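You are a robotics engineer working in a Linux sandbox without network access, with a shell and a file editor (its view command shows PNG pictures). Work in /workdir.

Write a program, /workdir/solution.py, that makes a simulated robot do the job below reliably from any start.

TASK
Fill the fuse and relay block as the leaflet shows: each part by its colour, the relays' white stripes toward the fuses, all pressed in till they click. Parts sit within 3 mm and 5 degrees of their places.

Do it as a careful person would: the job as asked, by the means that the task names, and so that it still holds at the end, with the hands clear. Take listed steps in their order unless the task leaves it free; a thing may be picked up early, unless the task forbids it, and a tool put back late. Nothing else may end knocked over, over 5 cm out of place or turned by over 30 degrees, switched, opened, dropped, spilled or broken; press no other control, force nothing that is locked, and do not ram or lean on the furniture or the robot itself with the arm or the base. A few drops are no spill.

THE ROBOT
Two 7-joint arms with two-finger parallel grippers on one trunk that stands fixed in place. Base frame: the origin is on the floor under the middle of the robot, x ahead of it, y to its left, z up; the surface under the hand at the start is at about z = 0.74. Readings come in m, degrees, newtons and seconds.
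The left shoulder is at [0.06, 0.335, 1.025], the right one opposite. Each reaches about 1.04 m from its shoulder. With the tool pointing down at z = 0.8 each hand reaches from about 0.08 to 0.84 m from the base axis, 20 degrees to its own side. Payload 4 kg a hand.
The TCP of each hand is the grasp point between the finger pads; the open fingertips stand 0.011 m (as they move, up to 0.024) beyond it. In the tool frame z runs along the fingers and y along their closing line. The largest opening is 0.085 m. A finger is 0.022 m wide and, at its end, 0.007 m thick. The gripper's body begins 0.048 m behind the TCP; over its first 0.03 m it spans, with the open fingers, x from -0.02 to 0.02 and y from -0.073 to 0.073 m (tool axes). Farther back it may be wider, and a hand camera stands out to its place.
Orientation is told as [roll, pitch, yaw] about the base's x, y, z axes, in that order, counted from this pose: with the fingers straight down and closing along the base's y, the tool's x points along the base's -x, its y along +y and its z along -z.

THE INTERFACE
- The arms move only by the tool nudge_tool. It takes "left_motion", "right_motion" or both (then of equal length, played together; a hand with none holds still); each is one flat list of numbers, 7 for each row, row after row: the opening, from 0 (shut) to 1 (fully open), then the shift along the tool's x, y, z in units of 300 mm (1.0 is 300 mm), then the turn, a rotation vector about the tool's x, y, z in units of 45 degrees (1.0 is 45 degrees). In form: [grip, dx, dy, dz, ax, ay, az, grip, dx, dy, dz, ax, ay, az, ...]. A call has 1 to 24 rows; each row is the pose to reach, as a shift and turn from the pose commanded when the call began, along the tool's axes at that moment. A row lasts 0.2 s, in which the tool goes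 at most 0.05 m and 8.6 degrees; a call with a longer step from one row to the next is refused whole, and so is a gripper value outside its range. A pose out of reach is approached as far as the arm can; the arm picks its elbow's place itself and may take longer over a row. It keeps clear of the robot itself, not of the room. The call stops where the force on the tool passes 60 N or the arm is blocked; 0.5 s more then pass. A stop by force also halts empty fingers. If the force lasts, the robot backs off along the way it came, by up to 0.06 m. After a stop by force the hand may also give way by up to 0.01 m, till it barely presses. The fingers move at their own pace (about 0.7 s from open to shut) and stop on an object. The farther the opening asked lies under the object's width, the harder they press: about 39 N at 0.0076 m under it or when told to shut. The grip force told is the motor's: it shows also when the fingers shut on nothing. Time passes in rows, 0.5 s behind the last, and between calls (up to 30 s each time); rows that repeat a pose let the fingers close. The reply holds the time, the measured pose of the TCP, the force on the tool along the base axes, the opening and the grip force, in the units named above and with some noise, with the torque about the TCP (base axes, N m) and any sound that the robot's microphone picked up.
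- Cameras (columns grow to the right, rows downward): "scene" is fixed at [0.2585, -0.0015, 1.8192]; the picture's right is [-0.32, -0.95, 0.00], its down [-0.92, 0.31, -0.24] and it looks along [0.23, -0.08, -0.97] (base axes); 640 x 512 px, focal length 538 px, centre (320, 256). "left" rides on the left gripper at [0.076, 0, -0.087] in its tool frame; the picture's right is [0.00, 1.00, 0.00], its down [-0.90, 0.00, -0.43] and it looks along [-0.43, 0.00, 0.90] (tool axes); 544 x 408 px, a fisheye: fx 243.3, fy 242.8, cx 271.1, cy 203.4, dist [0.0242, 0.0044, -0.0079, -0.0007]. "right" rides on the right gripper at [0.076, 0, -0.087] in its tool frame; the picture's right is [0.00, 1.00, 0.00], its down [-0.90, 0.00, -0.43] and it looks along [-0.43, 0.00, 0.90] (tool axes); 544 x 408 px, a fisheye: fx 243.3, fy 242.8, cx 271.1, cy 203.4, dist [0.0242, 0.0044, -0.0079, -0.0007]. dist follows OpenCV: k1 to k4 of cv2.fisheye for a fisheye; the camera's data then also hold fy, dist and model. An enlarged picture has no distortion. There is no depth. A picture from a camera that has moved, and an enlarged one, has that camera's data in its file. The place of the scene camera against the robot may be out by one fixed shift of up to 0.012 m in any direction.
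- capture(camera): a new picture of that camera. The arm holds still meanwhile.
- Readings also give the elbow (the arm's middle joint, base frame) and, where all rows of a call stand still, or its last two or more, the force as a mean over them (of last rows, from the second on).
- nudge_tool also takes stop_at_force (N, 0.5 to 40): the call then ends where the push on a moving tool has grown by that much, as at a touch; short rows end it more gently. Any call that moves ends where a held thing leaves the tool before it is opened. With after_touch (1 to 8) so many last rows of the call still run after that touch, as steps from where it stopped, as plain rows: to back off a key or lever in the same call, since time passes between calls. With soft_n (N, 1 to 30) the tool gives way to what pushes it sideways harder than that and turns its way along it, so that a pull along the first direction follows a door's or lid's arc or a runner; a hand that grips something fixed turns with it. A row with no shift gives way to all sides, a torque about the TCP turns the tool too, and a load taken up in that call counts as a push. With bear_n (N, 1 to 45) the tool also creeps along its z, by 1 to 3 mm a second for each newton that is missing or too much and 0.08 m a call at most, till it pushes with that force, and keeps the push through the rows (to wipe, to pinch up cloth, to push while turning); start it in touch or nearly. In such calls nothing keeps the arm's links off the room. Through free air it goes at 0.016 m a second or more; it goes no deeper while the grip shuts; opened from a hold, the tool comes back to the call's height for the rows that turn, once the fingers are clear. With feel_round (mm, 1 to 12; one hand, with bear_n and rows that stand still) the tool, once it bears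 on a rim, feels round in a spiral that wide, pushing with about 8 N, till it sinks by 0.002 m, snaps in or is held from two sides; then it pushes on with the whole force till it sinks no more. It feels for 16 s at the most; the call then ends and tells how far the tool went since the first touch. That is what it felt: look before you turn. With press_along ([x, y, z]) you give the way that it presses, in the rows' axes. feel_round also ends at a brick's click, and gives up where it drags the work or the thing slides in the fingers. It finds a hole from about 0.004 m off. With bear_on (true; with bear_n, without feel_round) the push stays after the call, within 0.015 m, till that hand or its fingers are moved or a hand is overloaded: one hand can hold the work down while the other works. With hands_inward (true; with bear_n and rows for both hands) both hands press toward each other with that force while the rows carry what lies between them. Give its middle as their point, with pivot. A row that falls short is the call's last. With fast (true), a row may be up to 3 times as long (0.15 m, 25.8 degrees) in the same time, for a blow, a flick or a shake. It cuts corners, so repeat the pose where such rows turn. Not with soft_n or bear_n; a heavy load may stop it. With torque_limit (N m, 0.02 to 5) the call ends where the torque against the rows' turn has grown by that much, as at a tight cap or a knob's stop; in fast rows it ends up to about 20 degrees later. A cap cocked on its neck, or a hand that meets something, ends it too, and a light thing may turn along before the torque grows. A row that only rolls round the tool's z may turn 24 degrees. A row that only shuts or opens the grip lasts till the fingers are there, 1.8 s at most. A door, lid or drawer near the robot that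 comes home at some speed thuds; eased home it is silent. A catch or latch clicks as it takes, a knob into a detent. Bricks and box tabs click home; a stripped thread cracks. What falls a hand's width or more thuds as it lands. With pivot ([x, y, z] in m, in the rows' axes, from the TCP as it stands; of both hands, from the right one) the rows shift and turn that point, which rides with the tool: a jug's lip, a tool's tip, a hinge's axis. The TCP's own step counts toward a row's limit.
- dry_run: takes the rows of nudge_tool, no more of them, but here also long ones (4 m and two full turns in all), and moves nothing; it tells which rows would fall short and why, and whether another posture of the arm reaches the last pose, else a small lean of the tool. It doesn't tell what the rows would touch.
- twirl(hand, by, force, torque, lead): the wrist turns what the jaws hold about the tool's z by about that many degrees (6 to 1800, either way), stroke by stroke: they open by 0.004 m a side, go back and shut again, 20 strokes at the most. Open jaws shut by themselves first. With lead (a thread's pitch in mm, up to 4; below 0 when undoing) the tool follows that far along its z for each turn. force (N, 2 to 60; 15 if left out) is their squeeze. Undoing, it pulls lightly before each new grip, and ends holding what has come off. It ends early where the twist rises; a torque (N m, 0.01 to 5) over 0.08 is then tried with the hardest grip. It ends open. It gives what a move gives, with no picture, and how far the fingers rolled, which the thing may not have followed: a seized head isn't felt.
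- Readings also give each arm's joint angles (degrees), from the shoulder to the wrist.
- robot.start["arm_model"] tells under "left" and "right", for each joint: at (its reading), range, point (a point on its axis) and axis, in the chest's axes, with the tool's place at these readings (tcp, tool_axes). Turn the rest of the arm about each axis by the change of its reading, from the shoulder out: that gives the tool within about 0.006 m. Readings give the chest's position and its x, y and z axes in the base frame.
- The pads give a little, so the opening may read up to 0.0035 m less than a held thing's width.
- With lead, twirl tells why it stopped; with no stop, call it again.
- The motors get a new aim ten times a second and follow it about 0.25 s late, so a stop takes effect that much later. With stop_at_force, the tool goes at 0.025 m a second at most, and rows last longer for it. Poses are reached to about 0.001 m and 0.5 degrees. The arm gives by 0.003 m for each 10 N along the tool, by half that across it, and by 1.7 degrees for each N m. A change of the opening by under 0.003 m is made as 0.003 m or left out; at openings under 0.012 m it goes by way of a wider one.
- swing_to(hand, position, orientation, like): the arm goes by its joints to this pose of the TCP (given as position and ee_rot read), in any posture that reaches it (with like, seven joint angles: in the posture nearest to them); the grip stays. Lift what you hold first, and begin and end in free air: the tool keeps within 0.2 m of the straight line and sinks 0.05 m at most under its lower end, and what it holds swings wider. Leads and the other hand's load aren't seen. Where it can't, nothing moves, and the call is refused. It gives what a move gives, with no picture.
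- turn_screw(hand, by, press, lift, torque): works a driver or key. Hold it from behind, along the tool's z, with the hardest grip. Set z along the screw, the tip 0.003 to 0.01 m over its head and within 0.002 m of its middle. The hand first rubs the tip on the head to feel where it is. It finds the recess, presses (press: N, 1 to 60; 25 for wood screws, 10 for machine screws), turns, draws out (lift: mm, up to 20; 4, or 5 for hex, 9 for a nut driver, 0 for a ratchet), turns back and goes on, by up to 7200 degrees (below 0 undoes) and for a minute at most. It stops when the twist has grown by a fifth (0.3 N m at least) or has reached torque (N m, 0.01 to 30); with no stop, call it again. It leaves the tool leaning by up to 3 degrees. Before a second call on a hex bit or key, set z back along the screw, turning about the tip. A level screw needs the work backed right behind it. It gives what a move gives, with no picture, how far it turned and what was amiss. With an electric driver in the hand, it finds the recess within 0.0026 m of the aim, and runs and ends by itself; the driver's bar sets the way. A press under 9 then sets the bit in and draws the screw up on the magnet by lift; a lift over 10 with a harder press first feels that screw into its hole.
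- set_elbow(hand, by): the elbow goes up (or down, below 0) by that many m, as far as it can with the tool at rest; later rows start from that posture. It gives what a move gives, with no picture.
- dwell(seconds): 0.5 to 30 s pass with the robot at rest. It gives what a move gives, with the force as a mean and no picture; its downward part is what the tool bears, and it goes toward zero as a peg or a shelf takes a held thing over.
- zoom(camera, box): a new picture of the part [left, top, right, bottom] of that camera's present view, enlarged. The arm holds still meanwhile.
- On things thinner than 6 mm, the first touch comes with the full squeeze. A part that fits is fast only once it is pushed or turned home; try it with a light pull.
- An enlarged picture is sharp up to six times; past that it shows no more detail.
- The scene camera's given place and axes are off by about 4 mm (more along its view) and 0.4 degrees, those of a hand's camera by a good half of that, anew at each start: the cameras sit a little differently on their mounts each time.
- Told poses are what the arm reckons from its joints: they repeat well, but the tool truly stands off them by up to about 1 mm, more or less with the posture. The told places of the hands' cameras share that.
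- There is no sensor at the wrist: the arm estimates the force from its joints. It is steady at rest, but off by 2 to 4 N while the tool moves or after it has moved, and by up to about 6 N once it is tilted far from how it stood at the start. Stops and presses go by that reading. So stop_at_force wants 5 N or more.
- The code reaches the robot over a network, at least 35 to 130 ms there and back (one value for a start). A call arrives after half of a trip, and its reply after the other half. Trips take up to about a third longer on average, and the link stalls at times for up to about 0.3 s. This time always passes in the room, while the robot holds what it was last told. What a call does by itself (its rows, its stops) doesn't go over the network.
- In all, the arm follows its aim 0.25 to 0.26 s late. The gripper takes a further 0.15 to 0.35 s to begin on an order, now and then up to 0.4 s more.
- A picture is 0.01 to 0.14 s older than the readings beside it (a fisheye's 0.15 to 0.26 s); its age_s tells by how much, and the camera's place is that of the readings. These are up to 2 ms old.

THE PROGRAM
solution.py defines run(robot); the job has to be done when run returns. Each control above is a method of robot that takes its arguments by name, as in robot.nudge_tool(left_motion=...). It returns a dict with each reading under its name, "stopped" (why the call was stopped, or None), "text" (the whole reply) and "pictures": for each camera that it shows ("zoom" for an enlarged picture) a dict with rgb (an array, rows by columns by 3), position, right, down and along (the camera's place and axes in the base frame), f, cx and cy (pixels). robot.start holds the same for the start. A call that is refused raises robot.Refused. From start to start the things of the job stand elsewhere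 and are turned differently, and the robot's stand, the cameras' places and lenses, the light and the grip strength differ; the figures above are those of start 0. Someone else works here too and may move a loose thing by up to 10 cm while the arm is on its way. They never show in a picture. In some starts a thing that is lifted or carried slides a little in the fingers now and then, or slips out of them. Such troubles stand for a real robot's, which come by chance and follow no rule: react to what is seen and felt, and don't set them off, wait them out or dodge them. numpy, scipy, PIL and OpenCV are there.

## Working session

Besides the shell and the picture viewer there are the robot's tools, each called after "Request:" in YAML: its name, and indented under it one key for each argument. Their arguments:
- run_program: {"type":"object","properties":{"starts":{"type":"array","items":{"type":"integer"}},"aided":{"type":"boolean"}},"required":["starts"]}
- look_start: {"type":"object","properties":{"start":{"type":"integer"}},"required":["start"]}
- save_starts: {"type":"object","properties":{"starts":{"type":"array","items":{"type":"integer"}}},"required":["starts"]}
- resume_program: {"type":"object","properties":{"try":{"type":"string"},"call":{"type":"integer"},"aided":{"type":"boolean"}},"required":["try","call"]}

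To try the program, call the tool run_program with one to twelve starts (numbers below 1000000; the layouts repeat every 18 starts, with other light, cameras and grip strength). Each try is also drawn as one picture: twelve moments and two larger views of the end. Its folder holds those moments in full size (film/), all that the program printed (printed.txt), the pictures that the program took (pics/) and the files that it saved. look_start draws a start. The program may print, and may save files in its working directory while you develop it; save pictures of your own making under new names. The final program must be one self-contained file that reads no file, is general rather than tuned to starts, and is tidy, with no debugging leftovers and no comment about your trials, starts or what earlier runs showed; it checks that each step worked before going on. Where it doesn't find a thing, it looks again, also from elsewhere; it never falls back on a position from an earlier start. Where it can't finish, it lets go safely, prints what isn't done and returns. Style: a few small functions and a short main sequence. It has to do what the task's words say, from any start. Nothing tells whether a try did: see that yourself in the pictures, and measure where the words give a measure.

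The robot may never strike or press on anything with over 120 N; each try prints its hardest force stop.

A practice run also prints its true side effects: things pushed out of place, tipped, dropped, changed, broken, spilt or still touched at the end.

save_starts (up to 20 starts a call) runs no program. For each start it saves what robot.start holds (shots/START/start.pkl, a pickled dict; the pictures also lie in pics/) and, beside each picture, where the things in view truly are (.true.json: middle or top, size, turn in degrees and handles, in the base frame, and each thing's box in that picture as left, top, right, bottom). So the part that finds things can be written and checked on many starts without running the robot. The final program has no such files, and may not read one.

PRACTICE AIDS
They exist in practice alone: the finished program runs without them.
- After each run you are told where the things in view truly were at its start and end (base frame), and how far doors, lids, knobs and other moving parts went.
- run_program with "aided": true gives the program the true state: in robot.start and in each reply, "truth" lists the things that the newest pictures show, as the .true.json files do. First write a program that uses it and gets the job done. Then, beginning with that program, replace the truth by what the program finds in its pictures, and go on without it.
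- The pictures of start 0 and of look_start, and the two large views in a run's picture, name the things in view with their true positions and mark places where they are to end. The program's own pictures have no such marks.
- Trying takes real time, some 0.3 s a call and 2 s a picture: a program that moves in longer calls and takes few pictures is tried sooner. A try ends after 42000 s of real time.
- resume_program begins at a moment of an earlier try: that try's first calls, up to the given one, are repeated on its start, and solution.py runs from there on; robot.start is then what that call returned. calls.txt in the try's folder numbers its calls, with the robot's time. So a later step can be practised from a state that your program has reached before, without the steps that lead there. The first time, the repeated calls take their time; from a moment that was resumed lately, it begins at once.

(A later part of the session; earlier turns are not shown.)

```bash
            if any(part.pose is None and part.kind == kind for part in place.parts) or isinstance(trouble, Lost):
                searches += 1
                survey(place, STATIONS[searches % 2])


def run(robot):
    place = Workplace(robot)
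    for arm in place.arms:
        travel(place, arm, arm.home)
    survey(place, STATIONS[0])
    for kind in PLAN:
        fill(place, kind)
    for arm in place.arms:
        travel(place, arm, arm.home)
    log('END', len(place.filled), place.arms[0].reply['time'])
E
python - <<'E'
s=open('/workdir/dev/e_find.py').read()
s=s.replace("self.seated, self.misses = False, []","self.seated, self.held, self.misses = False, None, []")
s=s.replace("POSTURES =","IN_HAND = (0.004, 0.0007, 0.004, 1, 8, 1)\nPOSTURES =",1)
s=s.replace('''            thing.pose = fit(SHAPES[thing.kind], T, near, [0.003, 0.002, 0.002, 0.001, 0.001], FLAT)
            if agreement(SHAPES[thing.kind], thing.pose, near, 0.0015) > 0.5:
                return True
''','''            T = fit(SHAPES[thing.kind], T, near, [0.003, 0.002, 0.002, 0.001, 0.001], FLAT)
            if agreement(SHAPES[thing.kind], T, near, 0.0015) > 0.45:
                thing.pose = T
                return True
''').replace("known, log=None):","known):").replace("                if log is not None: log.append((*sort, score, edges, T, None, near))\n","").replace(", sort, near) for sort",", sort) for sort").replace("for score, edges, T, sort, near in","for score, edges, T, sort in")
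open('/workdir/dev/e_find.py','w').write(s)
s=open('/workdir/dev/f_plan.py').read()
s=s.replace("def seats_of(kind, number, block):","def seats_of(kind, number, block_pose):").replace("[block.pose @ pose","[block_pose @ pose")
open('/workdir/dev/f_plan.py','w').write(s)
E
cat > z_debug.py <<'E'


import pickle as _pickle, builtins as _b, time as _time
np.set_printoptions(precision=3, suppress=True, linewidth=250)
_N = [0]
def log(*a):
    with open('log.txt', 'a') as f: _b.print(*a, file=f)
def print(*a):
    log('!!', *a); _b.print(*a)
def shown(g): return (np.asarray(g[0]) * 1e3).round(1), np.asarray(g[1]).round(1)
def keep(tag, part, views, T, T0, **more):
    _N[0] += 1; log('   #%d' % _N[0])
    with open('shots.pkl', 'ab') as f:
        _pickle.dump(dict(n=_N[0], tag=tag, kind=part.kind, colour=part.colour, T=T, T0=T0, views=[dict(
            rgb=cv2.imencode('.jpg', v.rgb, [1, 97])[1], pose=v.pose, f=v.f, centre=v.centre, white=v.white, blockers=v.blockers) for v in views], **more), f)
E
cat > build.sh <<'E'
cd /workdir/dev; cat a_geom.py b_view.py c_arm.py d_models.py e_find.py f_plan.py g_work.py z_debug.py $1 > ../solution.py; python -c "import ast;ast.parse(open('../solution.py').read())"
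E
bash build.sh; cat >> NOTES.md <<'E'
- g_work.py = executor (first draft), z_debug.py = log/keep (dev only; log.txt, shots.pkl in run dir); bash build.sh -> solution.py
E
cat > t14.py <<'E'
exec(open('measure.py').read())
import types,time
st=survey_of(0)[1]; F=pickle.load(open('fixed2.pkl','rb'))
arms=[types.SimpleNamespace(name=n,side=s,chain=Chain(st['arm_model'][n],pose(np.array(st['chest axes']).T,st['chest position']))) for n,s in(('left',1),('right',-1))]
for A in arms: print([[A.chain.strain(upright(-90*A.side,(x,y*A.side,1.0))[None],0).round(2)[0] for x,y in S] for S in STATIONS])
for k,kind,c in ((3,'plug','white'),(4,'blade','green'),(5,'blade','blue'),(9,'blade','red')):
    fx=[Thing(*t) for t in F[k][0]]; parts=[Thing(*t) for t in pickle.load(open(f'parts/parts{k}.pkl','rb'))]; p=[p for p in parts if (p.kind,p.colour)==(kind,c)][0]
    t0=time.time(); w=Planner(p,seats_of(kind,0,fx[0].pose),arms,fx+[q for q in parts if q is not p],F[k][1]).drag(); print(k,w and (w[0].name,w[1][:3,2].round(2),w[2].round(3)),time.time()-t0)
E
python t14.py | sed 's/np.float64//g'
```

```text
[[(0.02), (0.0), (0.01), (0.0)], [(0.0), (0.2), (0.0), (0.5)]]
[[(0.02), (0.0), (0.01), (0.0)], [(0.0), (0.2), (0.0), (0.51)]]
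3 ('right', array([ 0.,  0., -1.]), array([-0.03,  0.  ,  0.  ])) 7.0709228515625
4 ('right', array([ 0.,  0., -1.]), array([0.015, 0.   , 0.   ])) 1.7838976383209229
5 ('right', array([ 0.,  0., -1.]), array([-0.011, -0.01 ,  0.   ])) 1.827667236328125
9 ('right', array([ 0.43,  0.25, -0.87]), array([-0.08,  0.  ,  0.  ])) 3.7283425331115723
```

```bash
cd /workdir; ls; ls dev; wc -l dev/*.py | tail -50; cat dev/build.sh
```

```text
dev
pics
runs
shots
solution.py
start0
truth.txt
a_geom.py
b_view.py
base0.py
build.sh
c_arm.py
cal0.pkl
d_models.py
e11.py
e12.py
e_find.py
f_plan.py
fixed.pkl
fixed2.pkl
g_work.py
leaf.py
m1.py
m2.py
m3.py
m4.py
m5.py
measure.py
mont.py
mounts.pkl
parts
r12.sh
r9.sh
t1.py
t10.py
t11.py
t12.py
t13.py
t14.py
t2.py
t3.py
t4.py
t5.py
t6.py
t7.py
t8.py
t9.py
v9.py
x_util.py
z_debug.py
   155 dev/a_geom.py
   135 dev/b_view.py
    40 dev/base0.py
   180 dev/c_arm.py
    78 dev/d_models.py
    20 dev/e11.py
    29 dev/e12.py
   321 dev/e_find.py
   166 dev/f_plan.py
   413 dev/g_work.py
    12 dev/leaf.py
    16 dev/m1.py
    21 dev/m2.py
    39 dev/m3.py
    38 dev/m4.py
    42 dev/m5.py
    64 dev/measure.py
    12 dev/mont.py
    11 dev/t1.py
     9 dev/t10.py
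    20 dev/t11.py
    21 dev/t12.py
     7 dev/t13.py
     8 dev/t14.py
    17 dev/t2.py
     3 dev/t3.py
    32 dev/t4.py
    22 dev/t5.py
    30 dev/t6.py
    21 dev/t7.py
     8 dev/t8.py
    25 dev/t9.py
     6 dev/v9.py
    70 dev/x_util.py
    15 dev/z_debug.py
  2106 total
cd /workdir/dev; cat a_geom.py b_view.py c_arm.py d_models.py e_find.py f_plan.py g_work.py z_debug.py $1 > ../solution.py; python -c "import ast;ast.parse(open('../solution.py').read())"
```

```bash
cd /workdir/dev; cat a_geom.py b_view.py
```

```text
import functools
import itertools

import cv2
import numpy as np
from scipy.optimize import least_squares
from scipy.spatial import ConvexHull
from scipy.spatial.transform import Rotation
from scipy.special import expit

X, Y, Z = np.eye(3)


# ---------------------------------------------------------------- geometry

def unit(v):
    return v / np.linalg.norm(v, axis=-1, keepdims=True)


def turn(axis, degrees):
    return Rotation.from_rotvec(np.radians(degrees) * np.asarray(axis, float)).as_matrix()


def pose(rotation=np.eye(3), place=(0, 0, 0)):
    T = np.eye(4)
    T[:3, :3], T[:3, 3] = rotation, place
    return T


def inverse(T):
    return np.linalg.inv(T)


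def shifted(T, by):
    return pose(T[:3, :3], T[:3, 3] + by)


def apply(T, points):
    """Points moved by a pose, or by each of many."""
    return points @ np.swapaxes(T[..., :3, :3], -1, -2) + (T[:3, 3] if T.ndim == 2 else T[..., None, :3, 3])


def gap(A, B):
    """Shift (m) and turn (rotation vector, degrees) that take pose A to pose B, in the base axes."""
    return B[:3, 3] - A[:3, 3], Rotation.from_matrix(B[:3, :3] @ A[:3, :3].T).as_rotvec(degrees=True)


def line(A, B, count=400):
    """Poses evenly spaced from A to B."""
    shift, twist = (np.outer(np.linspace(0, 1, count), change) for change in gap(A, B))
    path = np.tile(A, (count, 1, 1))
    path[:, :3, :3] = Rotation.from_rotvec(twist, degrees=True).as_matrix() @ A[:3, :3]
    path[:, :3, 3] += shift
    return path


def box(x, y, z, paint='body', cut=0.0, cuts='xy xz yz'):
    """A convex solid as (planes, paint). Sides are half sizes or ranges in mm; `cuts` names the chamfered edges."""
    spans = [(-s, s) if np.isscalar(s) else sorted(s) for s in (x, y, z)]
    faces = {(name, sign): np.append(sign * axis, sign * span[sign > 0])
             for name, axis, span in zip('xyz', np.eye(3), spans) for sign in (-1, 1)}
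    planes = list(faces.values())
    for pair in cuts.split() if cut else ():
        for a, b in itertools.product((-1, 1), (-1,) if pair.endswith('-') else (-1, 1)):
            planes.append((faces[pair[0], a] + faces[pair[1], b] - [0, 0, 0, cut]) / np.sqrt(2))
    return np.array(planes) * [1, 1, 1, 0.001], paint


def placed(solid, T):
    normals = solid[0][:, :3] @ T[:3, :3].T
    return np.column_stack([normals, solid[0][:, 3] + normals @ T[:3, 3]]), solid[1]


def outside(planes, points):
    """How far points lie outside a convex solid (a lower bound; below zero inside)."""
    return (points @ planes[:, :3].T - planes[:, 3]).max(-1)


def clip(planes, origins, directions):
    """Where lines enter and leave a convex solid."""
    rate = directions @ planes[:, :3].T
    room = planes[:, 3] - origins @ planes[:, :3].T + 1e-9
    reach = room / np.where(np.abs(rate) < 1e-9, 1e-12, rate)
    leaving = rate > -1e-9
    return np.where(leaving, -np.inf, reach).max(-1), np.where(leaving, reach, np.inf).min(-1)


def edges_of(planes):
    """The edges of a convex solid: both ends and the two faces' normals."""
    i, j = np.triu_indices(len(planes), 1)
    meet = np.abs((planes[i, :3] * planes[j, :3]).sum(1)) < 0.999
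    a, b = planes[i[meet]], planes[j[meet]]
    along = unit(np.cross(a[:, :3], b[:, :3]))
    heights = np.column_stack([a[:, 3], b[:, 3], np.zeros(len(a))])
    origin = np.linalg.solve(np.stack([a[:, :3], b[:, :3], along], 1), heights[..., None])[..., 0]
    first, last = clip(planes, origin, along)
    real = last - first > 1e-5
    ends = [origin[real] + t[real, None] * along[real] for t in (first, last)]
    return ends[0], ends[1], a[real, :3], b[real, :3]


def hidden(solids, points, eye):
    rays = eye - points
    blocked = np.zeros(len(points), bool)
    for planes, _ in solids:
        first, last = clip(planes, points, rays)
        blocked |= (np.minimum(last, 1) - np.maximum(first, 0)) * np.linalg.norm(rays, axis=1) > 5e-5
    return blocked


def clearance(moving, poses, fixed, enough=0.006):
    """The least gap between boxes carried in each of many poses and fixed boxes; below zero where they overlap."""
    def measures(solids):
        planes = np.array([planes[:6] for planes, _ in solids])
        axes, high, low = planes[:, 1::2, :3], planes[:, 1::2, 3], -planes[:, ::2, 3]
        return axes, np.einsum('ni,nij->nj', (high + low) / 2, axes), (high - low) / 2
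    own_axes, own_centres, own_halves = measures(moving)
    centres, gaps = apply(poses, own_centres), np.full(len(poses), enough)
    reach, flat = np.linalg.norm(own_halves, axis=1) + enough, centres.reshape(-1, 3)
    for axes, centre, half in zip(*measures(fixed)):
        offsets = ((flat - centre) @ axes.T).reshape(centres.shape)
        k, j = np.nonzero(((np.abs(offsets) - half).clip(0) ** 2).sum(2) < reach ** 2)
        turned = own_axes[j] @ poses[k, :3, :3].transpose(0, 2, 1) @ axes.T
        crossed = np.cross(turned[:, :, None], np.eye(3)).reshape(-1, 9, 3)
        ways = np.concatenate([turned, np.broadcast_to(np.eye(3), turned.shape), unit(crossed + 1e-9)], 1)
        spans = np.abs(ways) @ half + (np.abs(ways @ turned.transpose(0, 2, 1)) * own_halves[j, None]).sum(2)
        np.minimum.at(gaps, k, (np.abs((ways * offsets[k, j, None]).sum(2)) - spans).max(1))
    return gaps


class Shape:
    """A union of convex solids stacked along z, with points sampled along its edges."""

    def __init__(self, solids, step=0.0015, counts=None):
        self.solids = solids
        found = [edges_of(planes) for planes, _ in solids]
        self.hulls = [np.unique(np.concatenate(edges[:2]).round(6), axis=0) for edges in found]
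        self.corners = np.concatenate(self.hulls)
        self.paints = list(dict.fromkeys(paint for _, paint in solids))
        sharp = [edges for edges, (_, paint) in zip(found, solids) if paint != 'wires']
        a, b, n1, n2 = (np.concatenate(column) for column in zip(*sharp))
        self.counts = (np.linalg.norm(b - a, axis=1) / step - 0.4).astype(int).clip(0) if counts is None else counts
        edge = np.repeat(np.arange(len(a)), self.counts)
        share = np.concatenate([(np.arange(n) + 1) / (n + 1) for n in self.counts])
        self.points = a[edge] + share[:, None] * (b - a)[edge]
        self.tangents = unit(b - a)[edge]
        self.normals = n1[edge], n2[edge]

    def seen_from(self, eye):
        """The edge points that show from a place in the shape's frame, and which of them are on an outline."""
        rays = unit(eye - self.points)
        facing = [(n * rays).sum(1) > 0.03 for n in self.normals]
        index = np.flatnonzero(facing[0] | facing[1])
        index = index[~hidden(self.solids, self.points[index], eye)]
        return index, (facing[0] != facing[1])[index]


# ---------------------------------------------------------------- pictures

class View:
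    """An undistorted picture with its camera's pose (x right, y down, z along)."""

    def __init__(self, picture):
        axes = np.column_stack([picture[name] for name in ('right', 'down', 'along')])
        self.told = pose(Rotation.from_matrix(axes).as_matrix(), picture['position'])
        self.adjust(np.eye(4))
        self.f, self.centre = picture['f'], np.array([picture['cx'], picture['cy']]) - 0.5
        self.rgb = picture['rgb']
        self.size = np.array(self.rgb.shape[1::-1])
        self.tone = np.log(cv2.GaussianBlur(self.rgb.astype(np.float32), (0, 0), 0.8) + 25)
        self.blockers = []
        plain = self.tone[::4, ::4].reshape(-1, 3)
        plain = plain[np.ptp(plain, axis=1) < max(0.2, np.percentile(np.ptp(plain, axis=1), 5))]
        self.white = np.median(plain[plain[:, 1] >= np.percentile(plain[:, 1], 40)], 0)

    def adjust(self, mount, white=None):
        """Corrects for how the camera truly sits and for the tone that the table usually has in it."""
        self.pose = self.told @ mount
        self.eye = self.pose[:3, 3]
        if white is not None:
            self.white = white + np.clip(self.white[1] - white[1], -0.1, 0.1)

    def project(self, points):
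        local = (points - self.eye) @ self.pose[:3, :3]
        return self.centre + self.f * local[..., :2] / np.maximum(local[..., 2:], 1e-3)

    def rays(self, pixels):
        flat = (pixels - self.centre) / self.f
        return unit(np.concatenate([flat, np.ones_like(flat[..., :1])], -1) @ self.pose[:3, :3].T)

    def scale(self, points):
        """Pixels for a metre at these points."""
        return self.f / np.maximum((points - self.eye) @ self.pose[:3, 2], 1e-3)

    def shows(self, points, border=3):
        pixels = self.project(points)
        inside = ((pixels > border) & (pixels < self.size - 1 - border)).all(-1)
        inside[inside] = ~hidden(self.blockers, points[inside], self.eye)
        return inside

    def tones(self, points):
        return sample(self.tone, self.project(points)) - self.white

    def colours(self, points):
        """Red over green, blue over green and brightness at these points, as logarithms against the table's."""
        red, green, blue = np.moveaxis(self.tones(points), -1, 0)
        return np.stack([red - green, blue - green, np.maximum(np.maximum(red, green), blue)], -1)


def sample(image, pixels):
    flat = pixels.reshape(len(pixels), -1, 2).astype(np.float32)
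    values = cv2.remap(image, flat, None, cv2.INTER_LINEAR, borderMode=cv2.BORDER_REPLICATE)
    return values.reshape(pixels.shape[:-1] + image.shape[2:])


def find_edges(view, points, tangents, reach):
    """Searches across model edges for steps in colour.

    Gives the way across each edge, the step's distance along it (m) and how clear it is (0 to 1)."""
    pixels, scale = view.project(points), view.scale(points)
    along = unit(view.project(points + 1e-4 * tangents) - pixels + 1e-9)
    across = along[:, ::-1] * [-1, 1]
    half = int(2.5 * reach * np.median(scale)) + 4
    steps = np.arange(-half, half + 1)
    grid = (pixels[:, None, None] + steps[:, None, None] * across[:, None, None]
            + np.array([-3, -1.5, 0, 1.5, 3])[:, None] * along[:, None, None])
    profile = sample(view.tone, grid).mean(2)
    slope = np.linalg.norm(profile[:, 2:] - profile[:, :-2], axis=2)
    before, peak, after = slope[:, :-2], slope[:, 1:-1], slope[:, 2:]
    place = (steps[2:-2] + 0.5 * (after - before) / np.maximum(2 * peak - before - after, 1e-6)) / scale[:, None]
    clear = np.where((peak >= before) & (peak > after), peak ** 2 / (peak ** 2 + 0.07 ** 2), 0)
    best = (clear * np.exp(-0.5 * (place / reach) ** 2)).argmax(1)[:, None]
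    offset, clear = (np.take_along_axis(a, best, 1)[:, 0] for a in (place, clear))
    ways = across @ view.pose[:3, :2].T
    ways -= ((across * (pixels - view.centre)).sum(1) / view.f)[:, None] * view.pose[:3, 2]
    return ways, np.where(clear > 0, offset, 0), clear


def pulls(shape, T, view, reach):
    """Weighted equations for the small motion (see `lever`) that takes a shape onto its edges in one picture."""
    points, outline, ways, offset, clear = match(shape, T, view, reach)
    weight = np.sqrt(clear * np.where(outline, 1, 0.5) / (1 + (offset / reach / 0.6) ** 2)) / (0.0001 + reach / 2)
    return np.hstack([ways, np.cross(points, ways)]) * weight[:, None], offset * weight


def lever(T):
    """Turns a small shift (m) and turn (degrees) in a frame's axes into a motion about the base's origin."""
    R = np.radians(T[:3, :3])
    return np.block([[T[:3, :3], np.cross(T[:3, 3], R.T).T], [np.zeros((3, 3)), R]])


def motion(step):
    return pose(Rotation.from_rotvec(step[3:6], degrees=True).as_matrix(), step[:3])


def solve(equations, slack, drift):
    """The least-squares step, for unknowns that have drifted from their first values and are held to them by `slack`."""
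    rows, sides = zip(*equations, (np.diag(1 / np.array(slack)), -np.array(drift) / slack))
    return np.linalg.lstsq(np.vstack(rows) * slack, np.concatenate(sides), rcond=None)[0] * slack


def fit(shape, T, views, reaches, slack=(0.01,) * 3 + (20,) * 3, axes=np.eye(3)):
    """Moves a shape onto its edges in the pictures. `slack` is how far it may go along and about `axes` (m, degrees)."""
    drift = np.zeros(6 + 3 * len(views))
    slack = np.append(slack, np.full(3 * len(views), 0.0002 if len(views) > 1 else 1e-6))
    for reach in reaches:
        frame, equations = pose(axes, T[:3, 3]), []
        for view, own in zip(views, np.eye(len(views))):
            rows, sides = pulls(shape, T, view, reach)
            equations.append((np.hstack([rows @ lever(frame), np.kron(own, rows[:, :3])]), sides))
        step = solve(equations, slack, drift)
        drift[:6] += step[:6]
        T = frame @ motion(step) @ inverse(frame) @ T
    return T


def match(shape, T, view, reach):
    index, outline = shape.seen_from(apply(inverse(T), view.eye))
    shown = view.shows(apply(T, shape.points[index]))
    points = apply(T, shape.points[index[shown]])
    if not len(points):
        return points, np.zeros(0, bool), points, np.zeros(0), np.zeros(0)
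    return points, outline[shown], *find_edges(view, points, shape.tangents[index[shown]] @ T[:3, :3].T, reach)


def agreement(shape, T, views, reach=0.0004):
    """The share of the shape's visible outline that lies on edges in the pictures."""
    found = [match(shape, T, view, reach) for view in views]
    marks = np.concatenate([(clear * np.exp(-0.5 * (offset / reach) ** 2))[outline] for _, outline, _, offset, clear in found])
    return marks.sum() / max(len(marks), 20)
```

```bash
cd /workdir/dev; cat c_arm.py d_models.py
```

```text
# ---------------------------------------------------------------- the arms

POINTING_DOWN = np.diag([-1.0, 1.0, -1.0])
WIDEST = 0.0852


def upright(yaw, place, tilt=0):
    """A pose of the tool that points down, or leans toward its camera's side."""
    return pose(turn(Z, yaw) @ turn(Y, -tilt) @ POINTING_DOWN, place)


def spin(axis, angles):
    """Turns about one axis by many angles (radians)."""
    cross, angles = np.cross(np.eye(3), axis), angles[..., None, None]
    return np.eye(3) + np.sin(angles) * cross + (1 - np.cos(angles)) * (cross @ cross)


class Chain:
    """The kinematics of one arm."""

    def __init__(self, model, chest):
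        self.at, self.limits = np.array(model['at']), np.array(model['range'])
        self.points, self.axes = apply(chest, np.array(model['point'])), np.array(model['axis']) @ chest[:3, :3].T
        self.tool = chest @ pose(np.array(model['tool_axes']).T, model['tcp'])
        joints, straight = self.forward(np.zeros((1, 7)))
        self.shoulder = joints[0, 1]
        self.lengths = np.diff(np.append(joints[0, 1::2, 2], straight[0, 2, 3]))
        self.straight = straight[0, :3, :3]
        self.side = -np.sign(self.axes[0, 2])

    def forward(self, angles):
        """The joints' places and the tool's pose for each row of joint angles."""
        T, joints = np.tile(np.eye(4), (len(angles), 1, 1)), []
        for point, axis, change in zip(self.points, self.axes, np.radians(angles - self.at).T):
            joints.append(T[:, :3, :3] @ point + T[:, :3, 3])
            link = np.tile(np.eye(4), (len(angles), 1, 1))
            link[:, :3, :3] = spin(unit(axis), change)
            link[:, :3, 3] = point - link[:, :3, :3] @ point
            T = T @ link
        return np.stack(joints, 1), T @ self.tool

    def postures(self, poses):
        """Joint angles that reach each pose, one row for each swivel of the elbow, and how awkward each is."""
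        upper, fore, hand = self.lengths
        span = (poses[:, :3, 3] - hand * poses[:, :3, 2] - self.shoulder)[:, None]
        distance, way = np.linalg.norm(span, axis=2, keepdims=True), unit(span)
        foot = ((upper ** 2 - fore ** 2 + distance ** 2) / (2 * distance)).clip(-upper, upper)
        swivel, up = np.radians(np.arange(-50, 51, 10))[:, None], unit(Z - way[..., 2:] * way)
        elbow = foot * way + np.sqrt(upper ** 2 - foot ** 2) * (np.cos(swivel) * up + np.sin(swivel) * np.cross(way, up))
        R, angles = np.eye(3), []
        for link in (elbow, span - elbow, poses[:, None, :3, 2]):
            x, y, z = np.moveaxis((unit(link)[..., None, :] @ R)[..., 0, :], -1, 0)
            angles += [np.arctan2(y, x), np.arccos(z.clip(-1, 1))]
            R = R @ spin(Z, angles[-2]) @ spin(Y, angles[-1])
        roll = np.swapaxes(R, -1, -2) @ poses[:, None, :3, :3] @ self.straight.T
        angles.append(np.arctan2(roll[..., 1, 0], roll[..., 0, 0]))
        angles = np.degrees(np.stack(angles, -1)) * [-self.side, 1, self.side, 1, self.side, 1, self.side]
        room = np.minimum(angles - self.limits[:, 0], self.limits[:, 1] - angles)
        room[..., 3] *= 1.5
        room[..., [3, 5]] = np.minimum(room[..., [3, 5]], angles[..., [3, 5]] - 12)
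        cost = swivel[:, 0] ** 2 + 2 * ((1 - room / 30).clip(0) ** 2).sum(-1)
        return angles, np.where(room.min(-1) > 7, cost, np.inf)

    def strain(self, poses, lift):
        """How awkward it is to reach each pose and to rise from it."""
        (low, cost), (high, more) = self.postures(poses), self.postures(pose(place=lift * Z) @ poses)
        return np.where(np.abs(high - low).max(-1) < 70, np.maximum(cost, more), np.inf).min(1)

    def posture(self, T):
        angles, cost = self.postures(T[None])
        return angles[0, cost.argmin()]


class Arm:
    """One arm with its gripper and camera."""

    def __init__(self, robot, name):
        self.robot, self.name = robot, name
        start = robot.start
        self.chain = Chain(start['arm_model'][name], pose(np.array(start['chest axes']).T, start['chest position']))
        self.side, self.lens = self.chain.side, start['pictures'][name]
        self.opening, self.mount, self.white, self.clicks = WIDEST, np.eye(4), None, 0
        self.read(start)
        self.camera = inverse(self.pose) @ View(self.lens).pose
        self.home = upright(-90 * self.side, (0.45, 0.5 * self.side, 1.0))

    def read(self, reply):
        def reading(what):
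            return np.array(reply[f'{self.name}_{what}'])
        self.pose = pose(Rotation.from_euler('xyz', reading('ee_rot'), degrees=True).as_matrix() @ POINTING_DOWN,
                         reading('position'))
        self.angles, self.force, self.width = reading('joint angles'), reading('contact_force'), reading('grip_width')
        self.clicks += any(sound in str(reply.get('heard')) for sound in ('snap', 'click'))
        self.reply = reply
        return reply.get('stopped')

    def at(self, T, reach=0.004, angle=3):
        shift, twist = gap(self.pose, T)
        return np.linalg.norm(shift) < reach and np.linalg.norm(twist) < angle

    def play(self, steps, **options):
        """Runs rows given as (shift, turn) in the base axes; gives the reason if it was stopped."""
        R = self.pose[:3, :3]
        rows = [[self.opening / WIDEST, *(shift @ R / 0.3), *(twist @ R / 45)] for shift, twist in steps]
        return self.read(self.robot.nudge_tool(**{f'{self.name}_motion': np.ravel(rows).tolist()}, **options))

    def follow(self, path, pace=0.04, **options):
        """Goes along a dense path of poses, easing out at the end; gives the reason if it was stopped."""
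        turns = Rotation.from_matrix(path[1:, :3, :3] @ path[:-1, :3, :3].transpose(0, 2, 1)).magnitude()
        lengths = np.maximum(np.linalg.norm(np.diff(path[:, :3, 3], axis=0), axis=1) / pace, np.degrees(turns) / 7)
        run = np.append(0, np.cumsum(lengths + 1e-9))
        count = int(run[-1]) + 1
        marks = np.append(np.arange(1, count), [count - 0.3, count, count]) / count * run[-1]
        rows = path[np.searchsorted(run, marks - 1e-12).clip(0, len(path) - 1)]
        for batch in np.array_split(rows, (len(rows) + 21) // 22):
            steps = [gap(self.pose, T) for T in batch]
            if np.linalg.norm(steps[0][0]) > 0.049 or np.linalg.norm(steps[0][1]) > 8.5:
                return 'fell behind'
            stopped = self.play(steps, **options)
            if stopped:
                return stopped

    def move(self, goal, **options):
        return self.follow(line(self.pose, goal), **options)

    def settle(self, goal):
        """A short move that is repeated until it is exact."""
        for _ in range(3):
            if not self.at(goal, 0.0004, 0.35):
                self.move(goal, pace=0.01)

    def rise(self, height, pace=0.015):
        return self.move(shifted(self.pose, height * Z), pace=pace)

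    def route(self, start, goal, via):
        """A path on which the hand turns the way that its joints allow: straight through `via`, or as the joints go."""
        share = np.linspace(0, 1, 1000)
        path = self.chain.forward(self.angles + share[:, None] * (self.chain.posture(goal) - self.angles))[1]
        shift, twist = (np.outer(1 - share, a) + np.outer(share, b) for a, b in zip(gap(path[0], start), gap(path[-1], goal)))
        path[:, :3, :3] = Rotation.from_rotvec(twist, degrees=True).as_matrix() @ path[:, :3, :3]
        path[:, :3, 3] += shift
        if via is not None:
            places = np.array([start[:3, 3], *via, goal[:3, 3]])
            run = np.append(0, np.cumsum(np.linalg.norm(np.diff(places, axis=0), axis=1) + 1e-6))
            path[:, :3, 3] = np.column_stack([np.interp(share * run[-1], run, column) for column in places.T])
        path[:, 2, 3] = path[:, 2, 3].clip(min(start[2, 3], goal[2, 3]))
        return path

    def swing(self, goal):
        tilt = Rotation.from_matrix(goal[:3, :3] @ POINTING_DOWN).as_euler('xyz', degrees=True)
        return self.read(self.robot.swing_to(hand=self.name, position=goal[:3, 3].tolist(), orientation=tilt.tolist(),
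                                             like=self.chain.posture(goal).tolist()))

    def grip(self, opening):
        opening = float(np.clip(opening, 0, WIDEST))
        if opening != self.opening:
            self.opening = opening
            self.play([(np.zeros(3), np.zeros(3))] * 2)

    def bear(self, newtons, shift=np.zeros(3), rows=6, **options):
        """Presses straight down with a force, while going sideways by `shift`."""
        steps = [(shift * share, np.zeros(3)) for share in np.linspace(0, 1, rows)]
        return self.play(steps, bear_n=newtons, press_along=(-self.pose[2, :3]).tolist(), **options)

    def look(self, centre, radius):
        """An enlarged picture of the space round a place."""
        local = apply(inverse(self.pose @ self.camera), centre + radius * np.vstack([np.eye(3), -np.eye(3)]))
        aside = np.hypot(local[:, 0], local[:, 1]) + 1e-9
        angle = np.arctan2(aside, local[:, 2])
        bent = angle * np.polyval(np.append(self.lens['dist'][::-1], 1), angle ** 2)
        pixels = local[:, :2] * (self.lens['f'] * bent / aside)[:, None] + [self.lens['cx'], self.lens['cy']]
        size = self.lens['rgb'].shape[1::-1]
        low, high = np.clip(pixels.min(0), 0, np.subtract(size, 30)), np.clip(pixels.max(0), 30, size)
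        reply = self.robot.zoom(camera=self.name, box=[int(v) for v in (*low, *high + 0.99)])
        view = View(reply['pictures']['zoom'])
        view.adjust(self.mount, self.white)
        view.blockers = [placed(solid, self.pose) for solid in hand_solids(self.width)[:7]]
        return view


# ---------------------------------------------------------------- the things (sizes in mm)

def around(centre, half):
    return centre - half, centre + half


TABLE, TRAY_TOP, BLOCK_TOP = 0.74, 0.758, 0.785
RELAY_PINS = [(8.4, 0, False), (-7.5, 0, True), (0, 8.4, True), (0, -8.4, True)]
SHAPES = {
    'relay': Shape([box(14, 14, 13.5, cut=1.5),
                    box((-12.2, -7.5), 11.8, (13.5, 13.8), 'white'), box((-4.4, 12.2), 8.8, (13.5, 13.8), 'label'),
                    *[box(around(x, 3.2 if lengthwise else 0.4), around(y, 0.4 if lengthwise else 3.2), (-24.5, -13.5),
                          'brass', 1.2, 'xz-' if lengthwise else 'yz-') for x, y, lengthwise in RELAY_PINS]]),
    'blade': Shape([box(13.5, 3.75, (-11, 8), cut=0.8), box(14.6, 4.65, (7, 11), cut=0.8),
                    box(7, 3.5, (11, 11.3), 'label'),
                    *[box(around(x, 4), 0.4, (-23, -11), 'steel', 1.3, 'xz-') for x in (-8, 8)]]),
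    'cartridge': Shape([box(7.55, 9.05, 14.55, cut=1.3, cuts='xz- yz-'), box(4, 6, (14.55, 14.95), 'label')]),
    'plug': Shape([box(18, 10, 13, cut=2), box(11, 6.1, (-25, -13), cut=1.3, cuts='xz- yz-'),
                   *[box(around(x, 1.8), 6, (13, 28), 'wires') for x in (-9.3, 0, 9.3)]]),
}
SOCKETS = {
    'relay': [(56, 92 - 46 * k) for k in range(5)],
    'blade': [(0, 95 - 38 * k) for k in range(6)],
    'cartridge': [(-54, 92 - 46 * k) for k in range(5)],
    'plug': [(40, -143), (-40, -143)],
}
PLAN = {
    'relay': ['black', 'blue', 'grey', 'black', 'blue'],
    'blade': ['yellow', 'red', 'green', 'orange', 'yellow', 'blue'],
    'cartridge': ['green', 'pink', 'yellow', 'pink', 'red'],
    'plug': ['white', 'brown'],
}


def block_face():
    def patch(x, y, long, wide, layer, paint):
        return box(around(x, long), around(y, wide), (0.01 * layer - 0.01, 0.01 * layer), paint)
    pads = {'relay': (15, 15), 'blade': (15.1, 6.1), 'cartridge': (13.05, 13.05), 'plug': (15.55, 15.55)}
    solids = [box(85, (-169, 120.5), (-0.1, 0))]
    solids += [patch(*place, *pads[kind], 2, 'pad') for kind in SOCKETS for place in SOCKETS[kind]]
    solids += [patch(x + dx, y + dy, *((3.8, 1.3) if lengthwise else (1.3, 3.8)), 4, 'body')
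               for x, y in SOCKETS['relay'] for dx, dy, lengthwise in RELAY_PINS]
    solids += [patch(x + dx, y, 4.7, 1.3, 4, 'body') for x, y in SOCKETS['blade'] for dx in (-8, 8)]
    return Shape(solids, step=0.003)


LEAN = pose(turn(Y, 30))
SHAPES.update(block=block_face(), tray=Shape([box(85, 85, (-18, 0))], step=0.005),
              leaflet=Shape([placed(box((0, 0.1), *sides), LEAN) for sides in (
                  (210, (2, 8)), ((-210, -204), (8, 60)), ((204, 210), (8, 60)))], step=0.004))
BODIES = {
    'relay': [box(14, 14, 13.5), box((-11, 9), 9, (-24.5, -13.5))],
    'blade': [box(14.2, 4.4, 11), box(12, 0.5, (-23, -11))],
    'cartridge': [box(7.55, 9.05, 14.55)],
    'plug': [box(18, 10, 13), box(11, 6.1, (-25, -13)), box(11, 6, (13, 28))],
    'block': [box(85, (-169, 121), (-45, 0)), box(88, (-160, 112), (-45, -4)),
              *[box(around(x, 10), (-186, 138), (-45, -40)) for x in (-50, 50)],
              *[box(around(x, 5.5), (-183, 135), (-45, -35)) for x in (-50, 50)]],
    'tray': [box(85, 85, (-18, 0))],
    'leaflet': [placed(box((-4, 8), 215, (0, 302)), LEAN), box((0, 195), 215, (0, 4))],
}


def tip_reach(width):
    """How far the fingertips stand beyond the TCP at an opening (m)."""
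    return 0.024 - 0.057 + np.sqrt(0.057 ** 2 - (width / 2 - 0.0063) ** 2)


def hand_solids(width, spread=0.0):
    """Boxes round the gripper, with the fingers anywhere between an opening and `spread` wider on each side."""
    half, tip, more = 500 * width, 1000 * tip_reach(width), 1000 * spread
    fingers = [box(x, (side * (half + y[0]), side * (half + y[1] + more)), (tip + z[0], tip + z[1]))
               for x, y, z in [(11, (0, 7.5), (-37.5, 0)), (7.5, (7.5, 14.5), (-38, -4)), (14, (0, 32), (-60, -37))]
               for side in (-1, 1)]
    return fingers + [box(19.5, 68, (-90, -35)), box(41, 41, (-190, -75)), box(45, 45, (-370, -190)),
                      box((38, 103), 17, (-122, -82)), box((-58, -30), 19, (-127, -82)), box((0, 80), 48, (-170, -140))]
```

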